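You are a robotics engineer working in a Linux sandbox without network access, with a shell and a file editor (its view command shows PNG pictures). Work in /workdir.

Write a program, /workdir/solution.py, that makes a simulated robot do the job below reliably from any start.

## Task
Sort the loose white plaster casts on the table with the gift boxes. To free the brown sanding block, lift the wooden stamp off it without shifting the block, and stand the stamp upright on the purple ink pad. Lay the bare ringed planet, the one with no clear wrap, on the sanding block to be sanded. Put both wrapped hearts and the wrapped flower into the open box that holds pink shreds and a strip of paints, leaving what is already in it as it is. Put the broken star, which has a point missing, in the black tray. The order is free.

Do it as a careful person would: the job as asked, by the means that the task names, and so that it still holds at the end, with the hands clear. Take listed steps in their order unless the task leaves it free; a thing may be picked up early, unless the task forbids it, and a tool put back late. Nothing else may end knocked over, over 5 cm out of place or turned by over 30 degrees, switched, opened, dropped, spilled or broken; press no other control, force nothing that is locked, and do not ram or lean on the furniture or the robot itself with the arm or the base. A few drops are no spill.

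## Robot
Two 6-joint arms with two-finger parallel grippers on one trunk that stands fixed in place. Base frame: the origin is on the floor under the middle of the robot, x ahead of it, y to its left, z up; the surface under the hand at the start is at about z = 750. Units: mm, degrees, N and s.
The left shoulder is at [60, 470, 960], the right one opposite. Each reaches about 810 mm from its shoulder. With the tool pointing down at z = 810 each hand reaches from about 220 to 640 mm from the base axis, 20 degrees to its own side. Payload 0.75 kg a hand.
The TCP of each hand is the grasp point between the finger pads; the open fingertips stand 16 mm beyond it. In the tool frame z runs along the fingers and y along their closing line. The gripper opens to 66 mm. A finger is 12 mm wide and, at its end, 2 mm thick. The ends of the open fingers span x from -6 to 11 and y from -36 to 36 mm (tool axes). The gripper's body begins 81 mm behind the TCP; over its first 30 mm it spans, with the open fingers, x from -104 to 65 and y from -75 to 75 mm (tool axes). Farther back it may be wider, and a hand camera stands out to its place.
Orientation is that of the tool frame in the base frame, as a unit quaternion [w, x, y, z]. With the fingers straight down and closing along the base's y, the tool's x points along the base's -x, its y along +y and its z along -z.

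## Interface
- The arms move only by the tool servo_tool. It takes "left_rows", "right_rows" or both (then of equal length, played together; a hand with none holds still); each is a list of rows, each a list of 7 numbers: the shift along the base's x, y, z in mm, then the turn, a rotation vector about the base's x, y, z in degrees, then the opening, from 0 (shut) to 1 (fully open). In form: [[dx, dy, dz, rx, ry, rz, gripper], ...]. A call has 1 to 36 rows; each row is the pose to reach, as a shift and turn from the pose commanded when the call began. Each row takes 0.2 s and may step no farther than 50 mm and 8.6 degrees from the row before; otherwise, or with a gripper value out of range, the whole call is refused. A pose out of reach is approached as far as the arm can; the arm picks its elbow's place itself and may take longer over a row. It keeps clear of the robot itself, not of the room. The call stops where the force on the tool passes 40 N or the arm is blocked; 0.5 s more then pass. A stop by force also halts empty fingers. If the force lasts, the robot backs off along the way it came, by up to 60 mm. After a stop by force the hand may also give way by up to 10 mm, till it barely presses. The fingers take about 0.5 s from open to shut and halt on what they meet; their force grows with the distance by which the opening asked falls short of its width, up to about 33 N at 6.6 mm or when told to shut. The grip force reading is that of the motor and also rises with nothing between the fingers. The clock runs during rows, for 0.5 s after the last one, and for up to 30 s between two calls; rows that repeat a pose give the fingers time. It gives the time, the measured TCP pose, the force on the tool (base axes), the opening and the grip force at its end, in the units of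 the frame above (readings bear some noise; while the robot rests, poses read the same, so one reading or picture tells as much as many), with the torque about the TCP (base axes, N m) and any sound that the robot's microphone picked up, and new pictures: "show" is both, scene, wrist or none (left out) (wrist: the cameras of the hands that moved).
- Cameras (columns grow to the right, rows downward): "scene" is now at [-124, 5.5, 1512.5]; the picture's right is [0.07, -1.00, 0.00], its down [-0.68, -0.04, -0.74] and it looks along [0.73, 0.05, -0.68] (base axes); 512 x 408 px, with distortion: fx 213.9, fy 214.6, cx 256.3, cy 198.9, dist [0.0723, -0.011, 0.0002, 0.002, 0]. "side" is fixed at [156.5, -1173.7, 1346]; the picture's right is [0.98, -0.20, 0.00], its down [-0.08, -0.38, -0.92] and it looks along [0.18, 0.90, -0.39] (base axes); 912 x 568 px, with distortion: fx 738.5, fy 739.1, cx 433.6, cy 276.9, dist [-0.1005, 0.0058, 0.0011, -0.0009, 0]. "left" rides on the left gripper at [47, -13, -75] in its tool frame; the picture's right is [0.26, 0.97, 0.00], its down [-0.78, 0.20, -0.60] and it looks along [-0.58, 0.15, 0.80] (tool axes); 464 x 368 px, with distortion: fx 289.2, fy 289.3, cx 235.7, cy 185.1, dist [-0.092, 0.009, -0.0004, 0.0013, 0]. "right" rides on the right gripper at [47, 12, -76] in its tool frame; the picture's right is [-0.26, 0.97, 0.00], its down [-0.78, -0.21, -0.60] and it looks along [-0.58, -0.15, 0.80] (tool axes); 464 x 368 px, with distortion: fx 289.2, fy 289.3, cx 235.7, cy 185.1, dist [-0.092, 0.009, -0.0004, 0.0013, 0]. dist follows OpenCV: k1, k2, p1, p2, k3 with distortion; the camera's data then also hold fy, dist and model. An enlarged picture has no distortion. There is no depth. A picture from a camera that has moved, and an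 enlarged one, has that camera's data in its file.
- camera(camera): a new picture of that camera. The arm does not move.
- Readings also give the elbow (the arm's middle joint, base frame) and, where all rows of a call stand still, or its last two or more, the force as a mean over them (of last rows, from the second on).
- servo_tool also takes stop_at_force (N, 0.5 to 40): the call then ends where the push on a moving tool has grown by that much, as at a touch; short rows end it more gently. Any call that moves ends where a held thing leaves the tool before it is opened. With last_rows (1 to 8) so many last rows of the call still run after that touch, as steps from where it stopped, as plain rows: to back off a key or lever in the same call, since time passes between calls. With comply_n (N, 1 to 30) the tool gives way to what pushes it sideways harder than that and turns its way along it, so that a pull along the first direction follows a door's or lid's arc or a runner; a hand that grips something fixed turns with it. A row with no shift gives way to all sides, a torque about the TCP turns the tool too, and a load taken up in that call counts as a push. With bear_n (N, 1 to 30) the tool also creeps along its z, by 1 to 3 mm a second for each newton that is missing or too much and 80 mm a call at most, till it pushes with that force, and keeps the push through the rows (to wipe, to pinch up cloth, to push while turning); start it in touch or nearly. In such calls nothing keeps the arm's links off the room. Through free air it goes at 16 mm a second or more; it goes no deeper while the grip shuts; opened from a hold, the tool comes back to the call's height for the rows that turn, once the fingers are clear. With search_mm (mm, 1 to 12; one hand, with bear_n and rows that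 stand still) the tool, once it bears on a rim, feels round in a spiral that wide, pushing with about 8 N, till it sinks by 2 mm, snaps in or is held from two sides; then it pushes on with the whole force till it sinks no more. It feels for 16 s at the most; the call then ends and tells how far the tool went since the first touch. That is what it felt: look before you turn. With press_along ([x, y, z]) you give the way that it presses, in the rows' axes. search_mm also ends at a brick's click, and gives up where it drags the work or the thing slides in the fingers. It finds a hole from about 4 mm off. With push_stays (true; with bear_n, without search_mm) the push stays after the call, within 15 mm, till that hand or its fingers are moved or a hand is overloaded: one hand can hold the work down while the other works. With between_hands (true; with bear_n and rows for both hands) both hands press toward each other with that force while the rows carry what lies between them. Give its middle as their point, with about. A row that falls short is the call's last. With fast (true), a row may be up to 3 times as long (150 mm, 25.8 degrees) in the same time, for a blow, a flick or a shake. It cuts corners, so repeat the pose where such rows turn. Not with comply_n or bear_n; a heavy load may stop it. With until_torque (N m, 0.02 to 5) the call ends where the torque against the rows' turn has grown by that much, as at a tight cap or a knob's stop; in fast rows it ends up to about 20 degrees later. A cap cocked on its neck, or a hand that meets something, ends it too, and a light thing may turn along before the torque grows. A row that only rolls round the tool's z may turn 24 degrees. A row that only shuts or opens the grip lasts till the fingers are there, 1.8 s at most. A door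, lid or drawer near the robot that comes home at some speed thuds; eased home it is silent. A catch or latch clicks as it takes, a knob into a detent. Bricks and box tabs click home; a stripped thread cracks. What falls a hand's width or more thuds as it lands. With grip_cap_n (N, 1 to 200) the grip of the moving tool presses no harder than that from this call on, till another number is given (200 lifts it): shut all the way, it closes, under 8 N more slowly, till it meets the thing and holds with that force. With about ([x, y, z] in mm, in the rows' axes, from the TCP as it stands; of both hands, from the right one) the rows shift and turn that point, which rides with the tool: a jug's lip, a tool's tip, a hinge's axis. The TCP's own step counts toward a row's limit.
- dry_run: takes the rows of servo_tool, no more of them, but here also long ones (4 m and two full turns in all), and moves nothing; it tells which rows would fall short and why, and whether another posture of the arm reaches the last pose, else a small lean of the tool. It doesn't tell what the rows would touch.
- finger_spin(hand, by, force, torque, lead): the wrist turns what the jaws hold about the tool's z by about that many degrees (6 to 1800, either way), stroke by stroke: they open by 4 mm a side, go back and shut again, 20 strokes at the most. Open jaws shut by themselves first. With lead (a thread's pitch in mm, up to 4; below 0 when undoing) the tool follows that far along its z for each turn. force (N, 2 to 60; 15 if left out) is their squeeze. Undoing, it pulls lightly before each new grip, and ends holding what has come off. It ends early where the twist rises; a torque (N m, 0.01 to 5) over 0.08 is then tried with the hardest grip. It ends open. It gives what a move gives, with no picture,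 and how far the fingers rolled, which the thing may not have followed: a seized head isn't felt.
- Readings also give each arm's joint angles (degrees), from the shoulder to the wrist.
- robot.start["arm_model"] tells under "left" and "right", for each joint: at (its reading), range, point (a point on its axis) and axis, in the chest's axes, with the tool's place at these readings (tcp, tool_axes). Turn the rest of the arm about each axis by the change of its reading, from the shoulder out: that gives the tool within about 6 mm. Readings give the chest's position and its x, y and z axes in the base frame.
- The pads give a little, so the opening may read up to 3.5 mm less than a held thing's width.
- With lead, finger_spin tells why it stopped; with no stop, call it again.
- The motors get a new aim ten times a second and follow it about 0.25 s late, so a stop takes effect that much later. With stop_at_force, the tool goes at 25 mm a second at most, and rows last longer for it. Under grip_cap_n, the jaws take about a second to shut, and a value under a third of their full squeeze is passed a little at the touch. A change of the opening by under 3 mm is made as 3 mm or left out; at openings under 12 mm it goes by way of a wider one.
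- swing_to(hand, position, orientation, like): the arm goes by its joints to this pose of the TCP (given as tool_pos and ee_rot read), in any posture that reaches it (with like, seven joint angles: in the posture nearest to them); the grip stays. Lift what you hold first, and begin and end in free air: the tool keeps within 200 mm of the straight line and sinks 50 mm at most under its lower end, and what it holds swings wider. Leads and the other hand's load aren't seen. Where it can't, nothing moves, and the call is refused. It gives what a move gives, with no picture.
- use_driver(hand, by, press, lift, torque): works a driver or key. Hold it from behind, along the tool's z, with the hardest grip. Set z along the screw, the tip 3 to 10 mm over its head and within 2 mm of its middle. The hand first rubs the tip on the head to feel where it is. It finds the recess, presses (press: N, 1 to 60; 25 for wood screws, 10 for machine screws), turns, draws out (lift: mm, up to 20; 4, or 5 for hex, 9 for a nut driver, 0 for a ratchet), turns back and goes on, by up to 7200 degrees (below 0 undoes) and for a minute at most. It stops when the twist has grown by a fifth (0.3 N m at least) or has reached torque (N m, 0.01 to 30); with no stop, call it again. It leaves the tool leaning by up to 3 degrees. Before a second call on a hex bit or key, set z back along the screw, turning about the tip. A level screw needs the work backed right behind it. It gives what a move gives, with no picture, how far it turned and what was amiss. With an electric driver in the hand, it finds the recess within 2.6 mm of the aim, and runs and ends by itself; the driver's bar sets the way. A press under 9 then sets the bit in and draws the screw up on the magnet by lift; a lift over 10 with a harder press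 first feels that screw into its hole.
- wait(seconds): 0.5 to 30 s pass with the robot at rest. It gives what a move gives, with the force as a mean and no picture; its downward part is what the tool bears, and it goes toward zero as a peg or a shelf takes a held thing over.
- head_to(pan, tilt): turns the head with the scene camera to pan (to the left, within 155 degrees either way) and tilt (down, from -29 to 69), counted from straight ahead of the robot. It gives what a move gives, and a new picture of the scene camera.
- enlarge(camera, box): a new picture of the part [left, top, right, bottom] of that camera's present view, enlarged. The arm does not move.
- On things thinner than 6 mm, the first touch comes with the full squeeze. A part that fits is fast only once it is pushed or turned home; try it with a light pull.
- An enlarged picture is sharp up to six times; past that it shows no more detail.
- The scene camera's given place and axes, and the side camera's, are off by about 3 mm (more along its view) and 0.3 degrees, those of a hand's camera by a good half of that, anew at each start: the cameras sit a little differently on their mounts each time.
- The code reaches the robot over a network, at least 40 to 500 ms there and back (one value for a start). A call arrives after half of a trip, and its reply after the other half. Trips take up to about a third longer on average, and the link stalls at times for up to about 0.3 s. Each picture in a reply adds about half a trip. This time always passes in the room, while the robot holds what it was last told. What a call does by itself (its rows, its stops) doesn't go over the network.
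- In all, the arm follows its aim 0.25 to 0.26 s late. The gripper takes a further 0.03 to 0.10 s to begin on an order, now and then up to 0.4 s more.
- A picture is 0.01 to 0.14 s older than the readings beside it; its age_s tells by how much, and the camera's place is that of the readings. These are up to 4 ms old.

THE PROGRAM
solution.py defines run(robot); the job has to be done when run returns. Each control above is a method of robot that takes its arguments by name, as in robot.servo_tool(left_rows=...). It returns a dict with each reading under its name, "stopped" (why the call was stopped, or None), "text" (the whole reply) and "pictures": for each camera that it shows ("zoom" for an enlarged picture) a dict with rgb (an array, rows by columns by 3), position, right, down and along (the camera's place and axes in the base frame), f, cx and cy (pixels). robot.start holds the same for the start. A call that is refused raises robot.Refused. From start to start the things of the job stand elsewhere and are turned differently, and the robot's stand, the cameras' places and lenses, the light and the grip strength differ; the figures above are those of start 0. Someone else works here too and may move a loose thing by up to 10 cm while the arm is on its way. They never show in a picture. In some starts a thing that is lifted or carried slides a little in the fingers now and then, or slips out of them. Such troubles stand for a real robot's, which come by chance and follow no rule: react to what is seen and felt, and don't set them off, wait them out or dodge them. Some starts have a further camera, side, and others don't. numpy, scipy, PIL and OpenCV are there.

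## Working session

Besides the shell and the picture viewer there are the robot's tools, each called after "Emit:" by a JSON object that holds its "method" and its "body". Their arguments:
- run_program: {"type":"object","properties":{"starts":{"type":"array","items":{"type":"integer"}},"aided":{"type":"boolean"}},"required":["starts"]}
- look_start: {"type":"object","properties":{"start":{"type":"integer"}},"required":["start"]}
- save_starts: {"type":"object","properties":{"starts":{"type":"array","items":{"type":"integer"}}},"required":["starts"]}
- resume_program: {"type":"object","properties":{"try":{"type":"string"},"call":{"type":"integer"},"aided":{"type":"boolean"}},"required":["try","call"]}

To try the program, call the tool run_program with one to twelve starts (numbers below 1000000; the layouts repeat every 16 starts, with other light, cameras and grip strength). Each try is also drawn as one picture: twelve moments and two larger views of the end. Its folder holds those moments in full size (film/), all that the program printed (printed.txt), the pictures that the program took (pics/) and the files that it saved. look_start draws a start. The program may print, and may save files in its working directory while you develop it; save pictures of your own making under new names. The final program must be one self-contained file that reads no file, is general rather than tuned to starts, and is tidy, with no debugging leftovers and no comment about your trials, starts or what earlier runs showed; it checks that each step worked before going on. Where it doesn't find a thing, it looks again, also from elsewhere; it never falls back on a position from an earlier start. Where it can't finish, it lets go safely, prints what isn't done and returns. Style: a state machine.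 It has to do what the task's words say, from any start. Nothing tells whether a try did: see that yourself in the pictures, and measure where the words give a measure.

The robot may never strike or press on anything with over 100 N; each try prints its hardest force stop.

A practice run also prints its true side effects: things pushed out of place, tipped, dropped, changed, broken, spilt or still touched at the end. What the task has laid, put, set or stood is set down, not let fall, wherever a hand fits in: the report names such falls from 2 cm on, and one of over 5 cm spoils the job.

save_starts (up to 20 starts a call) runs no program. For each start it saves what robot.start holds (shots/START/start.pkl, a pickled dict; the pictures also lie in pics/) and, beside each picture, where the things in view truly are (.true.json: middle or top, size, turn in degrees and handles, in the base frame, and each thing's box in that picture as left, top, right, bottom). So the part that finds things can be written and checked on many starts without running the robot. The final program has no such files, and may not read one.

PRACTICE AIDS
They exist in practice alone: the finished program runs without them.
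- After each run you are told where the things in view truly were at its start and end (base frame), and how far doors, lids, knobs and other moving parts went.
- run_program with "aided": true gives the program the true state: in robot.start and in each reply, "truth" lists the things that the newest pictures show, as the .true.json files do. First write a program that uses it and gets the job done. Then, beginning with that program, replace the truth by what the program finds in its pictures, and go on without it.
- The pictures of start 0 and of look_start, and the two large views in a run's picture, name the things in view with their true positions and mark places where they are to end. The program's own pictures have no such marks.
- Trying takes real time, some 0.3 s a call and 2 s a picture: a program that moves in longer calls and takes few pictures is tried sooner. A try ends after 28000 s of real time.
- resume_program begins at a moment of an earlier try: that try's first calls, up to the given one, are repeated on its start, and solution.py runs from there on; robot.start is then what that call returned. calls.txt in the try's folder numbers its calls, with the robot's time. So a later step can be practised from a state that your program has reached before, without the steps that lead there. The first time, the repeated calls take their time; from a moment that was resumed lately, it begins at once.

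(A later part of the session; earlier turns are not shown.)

```bash
cd /workdir && cat src/d_things.py src/e_find.py
```

```text
# --------------------------------------------------------------------------
# What the things look like and how they can be held
# --------------------------------------------------------------------------

def ring(radius, count=36):
    """A closed outline; the radius is a number or a function of the angle in radians."""
    angles = np.linspace(0, 2 * np.pi, count, endpoint=False)
    return np.stack([np.cos(angles), np.sin(angles)], axis=1) * np.c_[radius(angles) if callable(radius) else radius]


def oblong(length, width, corner=2.0):
    arc = ring(corner, 16) @ turn_about(2, 11.25)[:2, :2].T
    return arc + np.sign(arc) * [length / 2 - corner, width / 2 - corner]


def mirrored(half):
    return np.array(half + [(-x, y) for x, y in reversed(half) if x], float)


def layers(outline, profile):
    """Level slices through a body, from an outline and its (height, scale) profile."""
    heights, scales = np.transpose(profile)
    levels = np.linspace(heights[0], heights[-1], int(np.ceil((heights[-1] - heights[0]) / 2)) + 1)
    return [np.c_[outline * np.interp(z, heights, scales), np.full(len(outline), z)] for z in levels]


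@dataclass(frozen=True)
class Solid:
    """A box whose upright edges are rounded."""
    pose: Pose
    half: np.ndarray
    rounding: float = 0.0

    @staticmethod
    def upright(frame, x, y, half_x, half_y, rounding, bottom, top):
        middle = frame @ Pose.level(x, y, (bottom + top) / 2, 0)
        return Solid(middle, np.array([half_x, half_y, (top - bottom) / 2]), rounding)

    def distance(self, points):
        """From the points to the surface; below zero inside."""
        beyond = np.abs(self.pose.to_local(points)) - self.half + [self.rounding, self.rounding, 0]
        x, y, z = np.moveaxis(beyond, -1, 0)
        flat = np.hypot(np.maximum(x, 0), np.maximum(y, 0)) + np.minimum(np.maximum(x, y), 0) - self.rounding
        return np.hypot(np.maximum(flat, 0), np.maximum(z, 0)) + np.minimum(np.maximum(flat, z), 0)

    def outlines(self):
        outline = oblong(*2 * self.half[:2], max(self.rounding, 0.1))
        return [self.pose.to_base(points) for points in layers(outline, [(-self.half[2], 1.0), (self.half[2], 1.0)])]


@dataclass(frozen=True)
class Grip:
    """A way to hold a thing, in its own frame."""
    at: tuple           # the point midway between the two contacts
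    across: float       # direction of the closing line
    width: float
    opening: float
    depth: float = 12.0  # where along the tool's z the pads touch
    cost: float = 0.0

    def hand(self, flip, lean):
        """The hand's pose; at any lean its fingertips come equally low."""
        axes = hand_axes(self.across - 90 + flip, lean)
        rise = 6 * abs(axes[2, 0]) - (17 - self.depth) * (1 + axes[2, 2])
        ahead = 4 * axes[:, 2] * [1, 1, 0]      # leaning pads reach a cast's foot with their rear corners
        return Pose(self.at + rise * UP + ahead - axes @ [2.5, 0, self.depth], axes)


@dataclass(frozen=True, eq=False)
class Kind:
    name: str
    colour: str         # a key of colour_shares
    slices: list        # the part of it that shows in that colour
    period: float       # the turn after which it looks the same
    core: float         # radius of a disc that its colour about fills
    solids: list        # x, y, half length, half width, rounding, bottom, top
    grips: list = field(default_factory=list)
    forks: list = field(default_factory=list)   # places of the parted fingers from which they can push it along

    @property
    def height(self):
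        return max(solid[-1] for solid in self.solids)


WRAPPED = [(1, 1.0), (12, 1.0), (16, 0.86), (19, 0.6)]
HEART = Kind("heart", "plaster",
             layers(mirrored([(0, -28.5), (6, -23), (19, -10), (27, -1), (30.5, 6), (31, 12), (29, 19), (24, 24.5),
                              (17, 27), (9, 26), (0, 22.5)]), WRAPPED), 360, 20,
             [(15, 11, 17, 17, 17, 0, 20), (-15, 11, 17, 17, 17, 0, 20), (0, -1, 20, 20, 20, 0, 20),
              (0, -20, 8, 8, 8, 0, 18)],
             [Grip((6 * side, 4 + off / 6, 5), 90 - side * (46 + off), 55, 66, cost=abs(off) / 2)
              for side in (-1, 1) for off in (-7, 0, 7)])
FLOWER = Kind("flower", "plaster", layers(ring(lambda a: 27.4 + 1.7 * np.cos(6 * a), 72), WRAPPED), 60, 20,
              [(0, 0, 29, 29, 29, 0, 20)], [Grip((0, 0, 5), across, 53, 66) for across in (30, 90, 150)])
STAR = Kind("broken star", "plaster",
            layers(np.array([(0, -15.7), (22.3, -26.5), (19.3, -2), (36.5, 15), (28, 17.5), (16.7, 13.5), (6.3, 19),
                             (-3.7, 15), (-14.2, 18.7), (-25.7, 15.5), (-37, 16), (-19.7, -2), (-22.7, -26.5)]),
                   [(2, 1.0), (10, 1.0), (15, 0.84), (18, 0.6)]), 360, 20,
            [(0, -3, 21, 22, 3, 0, 18), (0, 12, 36, 7, 5, 0, 16)],
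            [Grip((0, -4, 5), 90, 43, 62)])
PLANET = Kind("planet", "plaster",
              layers(ring(22.7), [(7, 1.0), (13, 1.0), (17, 0.85), (20, 0.6)])
              + layers(ring(1.0) * [38, 11.5], [(7, 1.0), (11, 1.0), (14, 0.85)]), 180, 20,
              [(0, 0, 23, 23, 23, 0, 20), (0, 0, 38, 8, 8, 0, 14)],
              [Grip((0, 0, 5), across, 46, 62) for across in (90, 76, 104)],
              [Grip((0, side * y, 5), across, 54, 66, cost=17 - y + abs(across) / 3)
               for side in (-1, 1) for y in (13, 15, 17) for across in (-6, 0, 6)])
STAMP = Kind("stamp", "smooth tan",
             layers(oblong(59, 29), [(25, 1.0)])
             + layers(ring(1.0), [(26, 7), (42, 5.5), (52, 10.5), (62, 13.5), (70, 12.5), (78, 9.3)]), 180, 10,
             [(0, 0, 30.5, 15.5, 1, 0, 25), (0, 0, 15, 15, 15, 25, 78)],
             [Grip((0, 0, 65), across, 27, 60, -3) for across in range(0, 180, 15)])
BLOCK = Kind("sanding block", "tan", layers(oblong(109, 62, 3), [(31, 1.0)]), 180, 42, [(0, 0, 55, 31, 3, 0, 31)])
PAD = Kind("ink pad", "purple", layers(oblong(87, 55), [(14, 1.0)]), 180, 34, [(0, 0, 47, 32, 2, 0, 14.5)])
SPONGE = Kind("sponge", "green", layers(oblong(94, 66, 6), [(32, 1.0)]), 180, 44, [(0, 0, 47, 33, 5, 0, 32)])
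TRAY = Kind("black tray", "black", layers(oblong(148, 104, 11), [(23, 1.0)]), 180, 55,
            [(0, side * 48, 74, 4, 0, 0, 24) for side in (-1, 1)]
            + [(side * 70, 0, 4, 52, 0, 0, 24) for side in (-1, 1)])
BOX = Kind("open box", "paints", layers(oblong(108, 222), [(0, 1.0), (55, 1.0)]), 360, 0,
           [(side * 52, 0, 2, 111, 0, 0, 56) for side in (-1, 1)]
           + [(0, side * 107, 54, 4, 0, 0, 56) for side in (-1, 1)]
           + [(0, 0, 52, 105, 0, 0, 38), (27, 0, 14, 86, 10, 0, 50)])
CASTS = (HEART, FLOWER, STAR, PLANET)
TRAY_FLOOR = 4.0
BOX_SLOTS = (-63.0, 63.0, 0.0)      # places along the box for one cast each
BOX_FILL = 40.0                     # height of what already lies there
PAINT_POTS = {"pink": -71.0, "orange": -42.5, "grass": -14.0, "yellow": 14.5, "blue": 72.0}
PAINT_ROW, PAINT_TOP = 26.5, 50.0


def lid_of(box):
    """The open lid with its side flaps and tuck flap, from the pose of the box."""
    lid = box @ Pose(np.array([54.0, 0.0, 55.0]), turn_about(1, 25.0))
    return ([Solid.upright(lid, 0, 0, 2, 108, 0, 0, 108), Solid.upright(box, 97, 0, 4, 108, 0, 150, 203)]
            + [Solid.upright(lid, -18, side * 112, 18, 5, 0, 12, 100) for side in (-1, 1)]
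            + [Solid.upright(box, 76, side * 111, 22, 4, 0, 150, 198) for side in (-1, 1)])


def stacks_behind(box):
    """The stacked gift boxes against which the open box stands."""
    frame = Pose.level(*box.at, 0.0)
    return [Solid.upright(frame, 330, 190, 228, 300, 0, 0, 228), Solid.upright(frame, 330, -230, 225, 125, 0, 0, 172),
            Solid.upright(frame, 200, 422, 122, 58, 0, 168, 228), Solid.upright(frame, 200, 307, 104, 58, 0, 168, 228)]


def is_on_table(point, box, margin=0.0):
    """Whether the point lies that far inside the edge of the table that the open box stands on."""
    x, y, _ = point - box.at
    return x > margin - 40 and margin - 775 < y < 520 - 4 * margin


def before_table(box, mm=70.0):
    """What lies that far or farther before the middle of the open box, which stands at the table's edge."""
    return Solid.upright(Pose.level(*box.at, 0.0), -mm - 120, 0, 120, 1000, 0, 0, 2)


@dataclass(frozen=True, eq=False)
class Thing:
    """A thing where it was seen; its frame lies under its middle."""
    kind: Kind
    pose: Pose
    score: float = 1.0

    def outlines(self):
        return [self.pose.to_base(points) for points in self.kind.slices]

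    def solids(self):
        return [Solid.upright(self.pose, *solid) for solid in self.kind.solids]

    def covers(self, point, margin=0.0):
        """Whether the point lies over the thing, that far inside its edge."""
        half = np.abs(np.concatenate(self.kind.slices)[:, :2]).max(axis=0)
        return bool((np.abs(self.pose.to_local(point)[:2]) < half - margin).all())
# --------------------------------------------------------------------------
# Finding things by colour and outline
# --------------------------------------------------------------------------

SEEN = 0.4      # the least score of a match
SURE = 0.5      # of a cast that may lie anywhere, since other white things resemble it
STILL = 0.25    # and of one that only confirms where a thing was


def ramp(values, zero, one):
    return np.clip((values - zero) / (one - zero), 0, 1)


def disc_mean(image, radius):
    return cv2.filter2D(image, -1, np.float32(disc(radius) / disc(radius).sum()))


def colour_shares(chart):
    """How far each pixel has each colour, from 0 to 1."""
    red, green, blue = np.moveaxis(np.log(blur(chart.rgb, 0.6) + 2), -1, 0)
    warm, yellow = red - green, green - blue
    rough = ramp(np.abs(green - cv2.medianBlur(green, 5)), 0, 0.05)
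    smooth = ramp(blur(rough, 1.6), 0.5, 0.3)
    shares = {
        "plaster": ramp(blue, 3.85, 4.95) * ramp(red - blue, 0.55, 0.3),
        "tan": ramp(warm, 0.06, 0.13) * ramp(yellow, 0.17, 0.27) * ramp(blur(green, 1.2), 4.2, 4.55),
        "smooth tan": ramp(warm, 0.06, 0.15) * ramp(yellow - warm, -0.04, 0.04) * ramp(green, 3.5, 3.9) * smooth,
        "bright tan": ramp(warm, 0.06, 0.15) * ramp(yellow, 0.17, 0.27) * ramp(green, 4.2, 4.5) * smooth,
        "purple": ramp(-yellow, 0.15, 0.33) * ramp(warm, 0.03, 0.14) * ramp(green, 4.7, 4.4),
        "green": ramp(-warm, 0.15, 0.35) * ramp(yellow, 0.05, 0.2),
        "black": ramp(red - blue, 0.42, 0.14) * ramp(green, 4.6, 4.1),
        "pink": ramp(warm, 0.55, 0.7) * ramp(-yellow, 0.4, 0.55),
        "orange": ramp(warm, 0.45, 0.6) * ramp(yellow, 0.7, 0.9) * ramp(red, 4.6, 4.9),
        "grass": ramp(-warm, 0.8, 1.0) * ramp(yellow, 0.2, 0.35),
        "yellow": ramp(warm, 0.3, 0.2) * ramp(yellow, 0.8, 1.1) * ramp(green, 4.6, 4.9),
        "blue": ramp(-yellow, 0.45, 0.6) * ramp(-warm, 0.6, 0.9),
        "rough": rough,
        "glare": ramp(np.minimum(np.minimum(red, green), blue), 4.3, 4.9),
    }
    return {name: (share * chart.seen).astype(np.float32) for name, share in shares.items()}


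def silhouette(chart, outlines, shape, offset=0.0, scale=1):
    mask = np.zeros(shape, np.uint8)
    for points in outlines:
        pixels = np.clip((chart.pixels(points) - offset) * scale, -3e4, 3e4)
        cv2.fillPoly(mask, [np.round(pixels * 16).astype(np.int32)], 1, shift=4)
    return mask


def best_of(things, least):
    return max((thing for thing in things if thing.score >= least), key=lambda thing: thing.score, default=None)


class Finder:
    """Looks for things in one chart."""

    def __init__(self, chart, least_shown=0.7):
        self.chart = chart
        self.least_shown = least_shown      # an outline of which a smaller share is in view scores less
        self.shares = colour_shares(chart)
        self.clear = chart.seen.astype(np.float32)
        self.free = self.clear.copy()

    def mask(self, solids):
        outlines = [outline for solid in solids for outline in solid.outlines()]
        return cv2.dilate(silhouette(self.chart, outlines, self.clear.shape), disc(1)) > 0

    def skip(self, solids):
        """From now on, looks for nothing on these bodies."""
        self.free[self.mask(solids)] = 0

    def hide(self, things):
        """Takes these things, and no others, to hide the edges of what is looked for."""
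        self.clear = np.float32(self.chart.seen & ~self.mask(solid for thing in things for solid in thing.solids()))

    def spots(self, colour, radius, least, count):
        """The pixels round which a disc is filled best by the colour."""
        share = self.shares[colour] * self.free
        if colour == "plaster":
            share = cv2.morphologyEx(share, cv2.MORPH_OPEN, disc(4))
        fill = disc_mean(share, int(radius))
        fill += 0.2 * blur(fill, radius / 2)
        found = []
        while len(found) < count and fill.max() > least:
            found.append(cv2.minMaxLoc(fill)[3])
            cv2.circle(fill, found[-1], int(2.2 * radius), 0, -1)
        return np.array(found, float).reshape(-1, 2)

    def edge(self, thing):
        """Pixels along the thing's silhouette and the outward directions there."""
        outlines = thing.outlines()
        pixels = self.chart.pixels(np.concatenate(outlines))
        corner = pixels.min(axis=0) - 3
        mask = silhouette(self.chart, outlines, (np.ptp(pixels, axis=0)[::-1] * 2 + 14).astype(int), corner, 2)
        contours, _ = cv2.findContours(mask, cv2.RETR_EXTERNAL, cv2.CHAIN_APPROX_NONE)
        loops = [contour[:, 0] / 2 + corner for contour in contours]
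        line = np.concatenate(loops)
        along = unit(np.concatenate([np.roll(loop, -4, axis=0) - np.roll(loop, 4, axis=0) for loop in loops]))
        keep = np.linspace(0, len(line), 90, endpoint=False).astype(int)
        return line[keep], along[keep, ::-1] * [-1, 1]

    def match(self, thing, reach, step):
        """The thing shifted to where its silhouette meets the most contrast."""
        line, outward = self.edge(thing)
        steps = np.arange(-reach, reach + 1e-6, step)
        shifts = np.stack(np.meshgrid(steps, steps), axis=-1).reshape(-1, 1, 2)
        share, depth = self.shares[thing.kind.colour], 1.0 + step / 2
        inside, outside = line - depth * outward + shifts, line + depth * outward + shifts
        known = sample(self.clear, outside)
        contrast = np.tanh(2.5 * (sample(share, inside) - sample(share, outside)))
        scores = (contrast * known).sum(axis=1) / np.maximum(known.sum(axis=1), self.least_shown * len(line))
        best = np.argmax(scores - 0.002 * np.linalg.norm(shifts[:, 0], axis=1))
        middle = thing.pose.at + UP * thing.kind.slices[len(thing.kind.slices) // 2][0, 2]
        moved = self.chart.points(self.chart.pixels(middle) + shifts[best, 0], middle[2]) - middle
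        return Thing(thing.kind, thing.pose.shifted(moved), float(scores[best]))

    def fit(self, thing, reach, swing):
        """The best match within a reach (mm) and a swing (degrees) of the thing."""
        for step, turn in ((2.0, 8.0), (1.0, 3.0), (0.5, 1.0)):
            turns = np.arange(-np.floor(swing / turn), np.floor(swing / turn) + 1) * turn
            thing = max((self.match(replace(thing, pose=thing.pose.nudged([0, 0, 0, 0, 0, by])), reach, step)
                         for by in turns), key=lambda found: found.score)
            reach, swing = 1.5 * step, 0.75 * turn
        return thing

    def fit_at(self, kind, pixel, z, rise, reach):
        """The best match of a kind standing at height z, of which a spot that much higher was seen."""
        x, y, _ = self.chart.points(pixel, z + rise)
        return self.fit(Thing(kind, Pose.level(x, y, z, 0.0)), reach, kind.period / 2)

    def unless_lace(self, cast):
        """The cast, scoring less if its inside has the fine pattern of lace."""
        inside = cv2.erode(silhouette(self.chart, cast.outlines(), self.clear.shape), disc(3))
        return replace(cast, score=cast.score - 0.15 * ramp(cv2.mean(self.shares["rough"], inside)[0], 0.36, 0.5))

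    def pot_radius(self):
        return round(10.5 * (self.chart.eye[2] - self.chart.corner[2]) / (self.chart.eye[2] - TABLE_Z - PAINT_TOP))

    def pots(self):
        """The spots that look like paint pots: their places along the strip, and where they are seen."""
        return [(along, self.chart.points(pixel, TABLE_Z + PAINT_TOP)[:2])
                for colour, along in PAINT_POTS.items() for pixel in self.spots(colour, self.pot_radius(), 0.55, 3)]

    def refit_box(self, box):
        """The box shifted to where its paint pots put it; it scores nothing if those that should show don't."""
        expected = {along: box.pose.to_base([PAINT_ROW, along, PAINT_TOP]) for along in PAINT_POTS.values()}
        shifts = [at - expected[along][:2] for along, at in self.pots()]
        shifts = [shift for shift in shifts if np.linalg.norm(shift) < 20]
        if shifts:
            return Thing(BOX, box.pose.shifted([*np.median(shifts, axis=0), 0]))
        shown = sample(cv2.erode(self.clear, disc(14)), self.chart.pixels(list(expected.values())))
        return replace(box, score=float(shown.sum() < 1.5))

    def whiteness(self, box):
        """How much of each slot of the box is filled by plain white plaster."""
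        plain = self.shares["plaster"] * ramp(blur(self.shares["rough"], 1.6), 0.55, 0.35)
        pixels = self.chart.pixels(box.pose.to_base([[-10, slot, BOX_FILL + 15] for slot in BOX_SLOTS]))
        return dict(zip(BOX_SLOTS, sample(disc_mean(plain, 22), pixels)))

    def box(self):
        """The open box, told by the row of paint pots in it, some of whose lids may glare."""
        glare = 0.8 * cv2.morphologyEx(self.shares["glare"], cv2.MORPH_TOPHAT, disc(self.pot_radius() + 5))
        fills = {along: disc_mean(np.maximum(self.shares[colour], glare), self.pot_radius())
                 for colour, along in PAINT_POTS.items()}
        yaws, boxes = np.arange(-45, 45, 0.25), []
        directions = turn_about(2, yaws)[..., 1]
        for first, at in self.pots():
            rows = {along: [*at, TABLE_Z + PAINT_TOP] + directions * (along - first) for along in fills}
            scores = np.mean([sample(fills[along], self.chart.pixels(rows[along])) for along in fills], axis=0)
            pose = Pose.level(*at, TABLE_Z, yaws[scores.argmax()]) @ Pose.level(-PAINT_ROW, -first, 0, 0)
            boxes.append(Thing(BOX, pose, float(scores.max())))
        return best_of(boxes, 0.45)


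@dataclass
class Scene:
    """What one survey showed."""
    stacks: list
    things: list
    whiteness: dict

    def all(self, kind):
        return [thing for thing in self.things if thing.kind is kind]

    def one(self, kind):
        return next(iter(self.all(kind)), None)

    def add(self, thing):
        if thing:
            self.things.append(thing)

    def has_one_like(self, thing):
        """Whether a thing of that kind, or for a cast any cast, already lies in about that place."""
        return any(np.linalg.norm(thing.pose.at - other.pose.at) < 35 for other in self.things
                   if other.kind is thing.kind or {other.kind, thing.kind} <= set(CASTS))

    def replaced(self, thing, new):
        return replace(self, things=[new if other is thing else other for other in self.things])

    def support(self, point):
        """The thing that a cast or the stamp at this point stands on; None for the table."""
        return next((thing for thing in self.things
                     if thing.kind in (BLOCK, PAD, SPONGE, TRAY) and thing.covers(point)), None)

    def is_soft(self, point):
        return any(sponge.covers(point) for sponge in self.all(SPONGE))

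    def floor(self, point):
        support = self.support(point)
        return TABLE_Z + (0.0 if support is None else TRAY_FLOOR if support.kind is TRAY else support.kind.height)

    def screens(self, z):
        """The things that may hide the edges of one that stands at height z."""
        return [thing for thing in self.things if thing.kind is BOX or thing.kind in (BLOCK, SPONGE) and z == TABLE_Z]

    def solids(self, without=None):
        solids = self.stacks + [solid for thing in self.things if thing is not without for solid in thing.solids()]
        return solids + [solid for box in self.all(BOX) for solid in lid_of(box.pose)]


def standing_at(finder, scene, kinds, pixel, rise, reach):
    """Matches of the kinds on each support on which they could show at that pixel."""
    for z in {scene.floor(finder.chart.points(pixel, TABLE_Z + height + rise)) for height in (0, 15, 31)}:
        finder.hide(scene.screens(z))
        matches = (finder.fit_at(kind, pixel, z, rise, reach) for kind in kinds)
        yield from (thing for thing in matches if scene.floor(thing.pose.at) == z)


def read_scene(chart, earlier, wanted, phantoms):
    """The things in a chart, no more of a kind than wanted, or None without the box."""
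    finder = Finder(chart)
    box, known = finder.box(), earlier and earlier.one(BOX)
    if known and (box is None or np.linalg.norm(box.pose.at - known.pose.at) < 3):
        box = known
    if box is None:
        return None
    scene = Scene(earlier.stacks if earlier else stacks_behind(box.pose), [box], finder.whiteness(box))
    finder.skip(box.solids() + [before_table(box.pose)] + [solid for thing in phantoms for solid in thing.solids()])
    knobs = finder.spots("bright tan", STAMP.core, 0.5, 8)
    finder.skip(scene.stacks + lid_of(box.pose)[:1])
    for kind in (BLOCK, PAD, SPONGE, TRAY):
        spots = finder.spots(kind.colour, kind.core, 0.3, 4)
        fits = [finder.fit_at(kind, pixel, TABLE_Z, kind.height, 20) for pixel in spots]
        stayed = [finder.match(thing, 1.5, 0.5) for thing in (earlier.all(kind) if earlier else [])]
        scene.add(best_of(fits + [replace(thing, score=thing.score + 0.08) for thing in stayed], SEEN))
    scene.add(best_of((stamp for pixel in knobs for stamp in standing_at(finder, scene, [STAMP], pixel, 68, 12)), SEEN))
    casts = [best_of(map(finder.unless_lace, standing_at(finder, scene, CASTS, pixel, 10, 12)), SURE)
             for pixel in finder.spots("plaster", 20, 0.65, 22)]
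    for cast in sorted(filter(None, casts), key=lambda cast: -cast.score):
        is_wanted = len(scene.all(cast.kind)) < wanted[cast.kind]
        if is_wanted and is_on_table(cast.pose.at, box.pose) and not scene.has_one_like(cast):
            scene.add(cast)
    return scene
```

```bash
cd /workdir && cat src/g_plan.py
```

```text
# --------------------------------------------------------------------------
# Planning grasps and ways that keep the hand clear
# --------------------------------------------------------------------------

BASE = Pose.level(0, 0, 0, 0)
TABLE = Solid.upright(BASE, 700, 0, 520, 900, 0, 0, TABLE_Z)
ROBOT = [Solid.upright(BASE, 0, 0, 180, 700, 0, 0, 835)] + [
    Solid.upright(BASE, *shoulder[:2], 105, 105, 105, 0, 1020) for shoulder in SHOULDERS.values()]
HAND_BLOCKS = [((-17, -77, -98), (32, 77, -70)), ((45, -25, -88), (68, 25, -62)), ((-105, -23, -143), (-60, 23, -103)),
               ((-60, -25, -140), (25, 25, -120)), ((-30, -25, -215), (30, 25, -140))]
# Shifts by which a way can pass its ends: away from the boxes, toward the arm's own side, and up.
LIFTS = np.array([(0, 0, 0), (0, 0, 50), (-40, 0, 50), (0, 0, 110), (-45, 0, 110), (-60, 50, 60), (-20, 0, 180),
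                  (-70, 0, 180)])
BENDS = 300
LEANS = range(-40, 41, 4)
# Heights of a carry above its higher end, and limits to its x beyond its nearer end, each with its cost.
RISES = {16: 2, 24: 3, 32: 4, 42: 7, 70: 20, 100: 32}
LANES = {np.inf: 0, 24: 1, 10: 2.5, 0: 4, -12: 9, -26: 16}
SPONGE_DENT = 4.0   # how much lower the fingertips go on the sponge
RELEASE = 6.0       # the least by which the fingers open to let go
PUSH = 32.0         # the length of a push
ROOMY = 9.0         # the clearance from which on a pose costs nothing
LOAD_ROOM = 5.5     # the least by which the fingertips and what they carry pass over anything
AWKWARD = 45.0      # the cost from which on it may pay to make room first


def hover(share=1.0):
    """The hand's pose, relative to a grasp, at this share of the way from which its camera sees the thing."""
    return Pose(np.array([8.0, 0.0, -70.0]) * share, np.eye(3))


def hand_points(gap):
    """Points on the fingers and the edges of the hand's parts, in the tool frame, each with a slack."""
    points = list(finger_points(gap).reshape(-1, 3))
    for low, high in HAND_BLOCKS:
        grid = np.array(list(itertools.product(*(np.linspace(a, b, (b - a) // 14 + 2) for a, b in zip(low, high)))))
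        points += list(grid[((grid == low) | (grid == high)).sum(axis=1) >= 2])
    return np.c_[points, np.clip(0.04 * (17 - np.array(points)[:, 2]), 0, 4)]


def body_points(kind):
    """Points round a thing, in its own frame."""
    rims = [solid.outlines() for solid in Thing(kind, BASE).solids()]
    return np.concatenate([outline for rim in rims for outline in (rim[0], rim[len(rim) // 2])])


def clearances(poses, points, solids):
    """For each hand pose, how far the points stay from the solids, less their slack."""
    at, axes = np.array([pose.at for pose in poses]), np.array([pose.axes for pose in poses])
    placed = points[:, :3] @ np.swapaxes(axes, 1, 2) + at[:, None]
    slack, least = points[:, 3], np.full(len(poses), 60.0)
    for solid in solids:
        near = solid.distance(at - 100 * axes[..., 2]) < 190
        if near.any():
            least[near] = np.minimum(least[near], (solid.distance(placed[near]) - slack).min(axis=1))
    return least


def sunk(solids, z):
    """The solids, with those that reach no higher than a floor at z moved out of the fingertips' way."""
    return [replace(solid, pose=solid.pose.shifted(-14 * UP)) if solid.pose.at[2] + solid.half[2] < z + 2 else solid
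            for solid in solids]


def joint_path(side, corners, mm):
    """Joint readings along straight lines in joint space, in steps that move the hand little."""
    path = []
    for start, end in zip(corners, corners[1:]):
        _, _, at, axes = chain(side, np.linspace(start, end, 21))
        length = np.linalg.norm(np.diff(at, axis=0), axis=1).max() * 20
        turn = np.linalg.norm(to_vector(axes[1:] @ np.swapaxes(axes[:-1], 1, 2)), axis=1).max() * 20
        steps = max(length / mm, turn / 5.5, np.abs(end - start).max() / JOINT_STEP)
        path += list(np.linspace(start, end, int(steps) + 2)[1:])


@dataclass(frozen=True)
class Route:
    room: float
    detour: np.ndarray  # the steps from its two ends to the poses by which it passes them
    corners: list       # joint readings


def route_or_none(arm, goal, scene, margin=18.0):
    """A joint path through free air to a pose, or None.

    It tries ways that rise and draw back at the ends. If all are tight, it bends the best one at random.
    """
    solids, points = scene.solids() + ROBOT + [TABLE], hand_points(arm.opening)
    needed = min(margin, clearances([arm.pose, goal], points, solids).min() - 1.5)

    def better(best, detour):
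        *between, end = arm.joints_for([arm.pose.nudged(detour[0]), goal.nudged(detour[1]), goal])
        corners = [arm.joints, *itertools.compress(between, detour.any(axis=1)), end]
        if np.isnan(corners).any():
            return best
        hands = [arm.calibration.hand(joints) for joints in joint_path(arm.side, corners, 15)]
        return max(best, Route(clearances(hands, points, solids).min(), detour, corners), key=lambda way: way.room)

    lifts = np.pad(LIFTS * [1, np.sign(SHOULDERS[arm.side][1]), 1], ((0, 0), (0, 3)))
    best = Route(-np.inf, np.zeros((2, 6)), None)
    for pair in sorted(itertools.product(lifts, lifts), key=lambda pair: np.abs(pair).sum()):
        if best.room < needed:
            best = better(best, np.array(pair))
    for bend in np.random.default_rng(0).normal(0, [20, 20, 20, 6, 6, 6], (BENDS, 2, 6)):
        if best.room < min(needed, 11):
            best = better(best, best.detour + bend)
    return joint_path(arm.side, best.corners, 34) if best.room >= min(needed, 4) else None


def route(arm, goal, scene):
    path = route_or_none(arm, goal, scene)
    if path is None:
        raise Trouble(f"no free way for the {arm.side} arm")
    return path


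@dataclass(frozen=True)
class Goal:
    """A pose in which a thing may be set down, and how much it is disliked."""
    pose: Pose
    cost: float = 0.0
    slot: float = None


@dataclass(frozen=True)
class Move:
    """One arm takes one thing and sets it down elsewhere."""
    arm: Arm
    thing: Thing
    grip: Grip
    hold: Pose          # of the hand, in the thing's frame
    cost: float
    room: float
    goal: Goal = None
    target: Thing = None
    way: list = None    # poses of the thing between lifting and lowering; None for a push

    @property
    def grasp(self):
        return self.thing.pose @ self.hold


def discomfort(joints):
    """A cost for postures near a straight wrist or a stretched elbow; infinite beyond reach."""
    cost = 0.012 * np.maximum(35 - joints[:, 4], 0) ** 2 + 0.15 * np.maximum(40 - joints[:, 2], 0)
    return np.nan_to_num(cost, nan=np.inf)


def tightness(room):
    return np.maximum(ROOMY - room, 0) + np.maximum(4 - room, 0) * 2


def mistrust(arm, poses):
    """For each hand pose, a cost that grows with every move that went wrong from one like it."""
    return [5.0 * sum(np.linalg.norm(pose.step_to(failed) / [60, 60, 60, 25, 25, 25]) < 1 for failed in arm.failures)
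            for pose in poses]


def best_apart(costs, gap):
    """The indices of a row of costs, best first, without those within the gap of a better one."""
    kept = []
    for index in np.argsort(costs):
        if all(abs(index - other) > gap for other in kept):
            kept.append(index)
    return kept


def grasps(arms, thing, grips, scene):
    """The ways to take the thing, best first."""
    solids, moves = sunk(scene.solids(without=thing) + ROBOT, thing.pose.at[2]), []
    options = list(itertools.product((0, 180), LEANS))
    for grip in grips:
        holds = [grip.hand(*option).shifted(-SPONGE_DENT * scene.is_soft(thing.pose.at) * UP) for option in options]
        stages = [[thing.pose @ hold @ hover(share) for hold in holds] for share in (0, 0.3, 0.6, 1)]
        rooms = np.min([clearances(poses, hand_points(grip.opening), solids) for poses in stages], axis=0)
        for arm in arms:
            start, above = arm.joints_for(stages[0]), arm.joints_for(stages[-1])
            distance = abs(thing.pose.at[1] - SHOULDERS[arm.side][1])
            costs = (np.maximum(discomfort(start), discomfort(above)) + tightness(rooms) + grip.cost
                     + [0.004 * lean ** 2 for _, lean in options] + 0.004 * distance + mistrust(arm, stages[0]))
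            smooth = np.abs(start - above).max(axis=1) < 70
            costs = np.where(smooth & (rooms > -1), costs, np.inf)
            moves += [Move(arm, thing, grip, holds[index], costs[index], rooms[index])
                      for index in best_apart(costs, 2) if np.isfinite(costs[index])]
    return sorted(moves, key=lambda move: move.cost)


def loaded_points(move, opening, slack=0.0):
    body = move.hold.to_local(body_points(move.thing.kind))
    return np.r_[hand_points(opening), np.c_[body, np.full(len(body), slack)]]


def carry_ways(start, goal):
    """Level ways for a thing, the safest first: (cost, its poses from lifted to above the goal).

    To pass the box's lid, the hand can tip toward the robot or keep to a lane nearer the table's edge.
    """
    options = [(RISES[rise] + LANES[lane] + 0.1 * tip + 0.3 * turns_first, rise, lane, tip, turns_first)
               for rise, lane, tip, turns_first in itertools.product(RISES, LANES, (0, 9, 18), (False, True))]
    near, level = min(start.at[0], goal.at[0]), max(start.at[2], goal.at[2])
    slant = 0.6 * unit(goal.at - start.at)[1]
    for cost, rise, lane, tip, turns_first in sorted(options):
        first, last = (pose.shifted(UP * (level + rise - pose.at[2])) for pose in (start, goal))
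        entry, leave = (max(pose.at[0] - near - lane, 0) for pose in (start, goal))
        turned = Pose(first.at, last.axes) if turns_first else first
        yield cost, [first, turned.nudged([-entry, slant * entry, 0, 0, -tip, 0]),
                     last.nudged([-leave, -slant * leave, 0, 0, -tip, 0]), last]


def carry_way(move, start, goal, scene):
    """The best way on which the hand and the held thing stay clear: (cost, poses of the thing)."""
    solids, points = scene.solids(without=move.thing) + ROBOT + [TABLE], loaded_points(move, move.grip.width)
    floor, lowest = max(start.at[2], goal.at[2]), points[points[:, 2] > -25]
    at_ends = clearances([start @ move.hold, goal @ move.hold], hand_points(move.grip.width), sunk(solids, floor)).min()
    best = (np.inf, None)
    for cost, way in carry_ways(start, goal):
        if cost > best[0]:
            break
        hands = [pose @ move.hold for a, b in zip(way, way[1:]) for pose in [a, *a.line_to(b, 12, 6)]]
        joints = move.arm.joints_for([pose @ move.hold for pose in start.line_to(way[0])] + hands
                                     + [pose @ move.hold for pose in way[-1].line_to(goal)])
        if np.abs(np.diff(joints, axis=0)).max() < 35 and clearances(hands, lowest, solids).min() > LOAD_ROOM:
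            room = clearances(hands, points, solids).min()
            if room > min(at_ends - 2, 1):
                best = min(best, (cost + tightness(room) + discomfort(joints).max(), way), key=lambda option: option[0])
    return best


def with_goal(move, goals, scene):
    """The move with the best of the goals that it can reach, or None."""
    start = move.thing.pose
    solids = sunk(scene.solids(without=move.thing) + ROBOT, min(goal.pose.at[2] for goal in goals))
    joints = move.arm.joints_for([goal.pose @ move.hold for goal in goals])
    swings = np.abs(joints - move.arm.joints_for([move.grasp])).max(axis=1)
    turns = np.abs([wrap(goal.pose.yaw - start.yaw) for goal in goals])
    costs = discomfort(joints) + 0.01 * swings + 0.015 * turns + [goal.cost for goal in goals]
    goals, costs = [goal for goal, swing in zip(goals, swings) if swing < 170], costs[swings < 170]
    if not goals:
        return None
    points = loaded_points(move, move.grip.width + RELEASE, slack=-6.0)
    rooms = np.min([clearances([goal.pose.shifted(UP * rise) @ move.hold for goal in goals], points, solids)
                    for rise in (0, 12)], axis=0)
    costs += tightness(rooms)
    for index in [index for index in np.argsort(costs) if rooms[index] > -2][:3]:
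        cost, way = carry_way(move, start, goals[index].pose, scene)
        if way:
            return replace(move, cost=move.cost + costs[index] + cost, goal=goals[index], way=way)
    return None


def goals_at(target, thing, free_slots):
    """Where the thing may be set down on or in its target."""
    yaws = thing.pose.yaw + np.arange(-150, 151, 10)
    if target.kind is BOX:
        slots = [slot for slot in free_slots if slot] or free_slots
        side = target.pose.to_local(thing.pose.at)[1]
        return [Goal(Pose.level(*target.pose.to_base([x, slot + y, BOX_FILL]), yaw),
                     0.1 * abs(x + 15) + 0.3 * abs(y) + 0.02 * abs(slot - side), slot)
                for slot in slots for x in (-15, -10) for y in (-3, 0, 3) for yaw in yaws]
    z = TABLE_Z + (TRAY_FLOOR if target.kind is TRAY else target.kind.height)
    half, goals = np.abs(target.kind.slices[0][:, :2]).max(axis=0), []
    for yaw in yaws:
        pose = Pose.level(*target.pose.at[:2], z, yaw)
        reach = np.abs(target.pose.to_local(pose.to_base(body_points(thing.kind)))[:, :2]).max(axis=0)
        goals.append(Goal(pose, (0.2 if thing.kind is PLANET else 0.7) * np.maximum(reach + 8 - half, 0).max()))
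    return goals


def can_approach(move, scene):
    return route_or_none(move.arm, move.grasp @ hover(), scene) is not None


def plan_move(arms, thing, goals, scene):
    """The best way to bring the thing to one of the goals, or None."""
    moves, best = grasps(arms, thing, thing.kind.grips, scene), None
    for count, move in enumerate(moves[:40]):
        if best and (move.cost > min(moves[0].cost + 10, best.cost) or count > 14):
            break
        whole = with_goal(move, goals, scene)
        if whole and (best is None or whole.cost < best.cost) and can_approach(whole, scene):
            best = whole
    return best


def ease_at(arms, thing, pose, scene):
    """The cost of the best grasp if the thing lay in that pose."""
    moved = replace(thing, pose=pose)
    moves = grasps(arms, moved, thing.kind.grips, scene.replaced(thing, moved))
    return moves[0].cost if moves else np.inf


def straddles(kind):
    """Forks that take a thing between the fingers just behind its middle, in each direction in which it fits."""
    outline, forks = np.concatenate(kind.slices), []
    for across in range(0, 360, 15):
        axes = turn_about(2, across)
        low, high = np.percentile(outline @ axes[:, 0], (0, 100))
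        if high - low < FULL_OPENING - 3:
            forks.append(Grip(tuple(axes @ [(low + high) / 2, 10, 5]), across, high - low - 8, FULL_OPENING,
                              cost=AWKWARD + max(high - low - 56, 0)))
    return forks


def plan_push(arms, thing, scene, veers=(0,)):
    """A short push with the parted fingers that draws a thing out of a tight place, or None."""
    solids, pushes = sunk(scene.solids(without=thing) + ROBOT, thing.pose.at[2]), {}
    support, box = scene.support(thing.pose.at), scene.one(BOX)
    moves = grasps(arms, thing, thing.kind.forks + straddles(thing.kind), scene)
    for move, veer in itertools.product(moves, veers):
        end = thing.pose.shifted(-PUSH * unit(turn_about(2, thing.pose.yaw + veer) @ [*move.grip.at[:2], 0]))
        key = tuple(end.at.round())
        stays_on = support.covers(end.at, 8) if support else is_on_table(end.at, box.pose, 27)
        if key in pushes or not stays_on:
            continue
        hands = [pose @ move.hold for pose in thing.pose.line_to(end, 6)]
        rooms = clearances(hands, loaded_points(move, move.grip.width), solids)
        is_free = rooms[np.argmax(rooms > -1):].min() > -1 and rooms[-1] > 4    # at first the thing may touch
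        if is_free and np.isfinite(move.arm.joints_for(hands)).all() and can_approach(move, scene):
            pushes[key] = replace(move, goal=Goal(end, min(ease_at(arms, thing, end, scene), 2 * AWKWARD)))
    return min(pushes.values(), key=lambda move: move.cost + 2 * move.goal.cost, default=None)


def plan_shift(arms, thing, scene):
    """A short carry to a spot on the table from which the thing is easier to take, or None."""
    x, y, _ = scene.one(BOX).pose.at
    solids, goals = scene.solids(without=thing), []
    for by, turn in itertools.product((-90, -45, 0, 45, 90), (-60, -30, 0, 30, 60)):
        pose = Pose.level(x + 15, np.clip(thing.pose.at[1] + by, y - 680, y + 300), TABLE_Z, thing.pose.yaw + turn)
        if min(solid.distance(pose.at + 10 * UP) for solid in solids) > 55:
            goals.append(Goal(pose, 2 * ease_at(arms, thing, pose, scene) + 0.02 * abs(by)))
    goals = [goal for goal in goals if goal.cost < 30]
    return plan_move(arms, thing, goals, scene) if goals else None


def plan_errand(arms, thing, target, scene, free_slots, may_prepare):
    """The next move toward the target, or None: the whole way if that is easy, else perhaps one that makes room."""
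    direct = plan_move(arms, thing, goals_at(target, thing, free_slots), scene)
    moves = [replace(direct, target=target)] if direct else []
    if may_prepare and not (direct and direct.room >= 3 and direct.cost < AWKWARD):
        push = plan_push(arms, thing, scene) or plan_push(arms, thing, scene, veers=(-25, 25))
        moves += [replace(move, cost=move.cost + 12) for move in (push, plan_shift(arms, thing, scene)) if move]
    return min(moves, key=lambda move: move.cost, default=None)


def release_opening(move, scene):
    """The widest opening for which there is room at the goal."""
    solids = sunk(scene.solids(without=move.thing), move.goal.pose.at[2])
    return max(np.linspace(move.grip.width + RELEASE, move.grip.opening, 4),
               key=lambda gap: (min(clearances([move.goal.pose @ move.hold], hand_points(gap), solids)[0], 5), gap))
```

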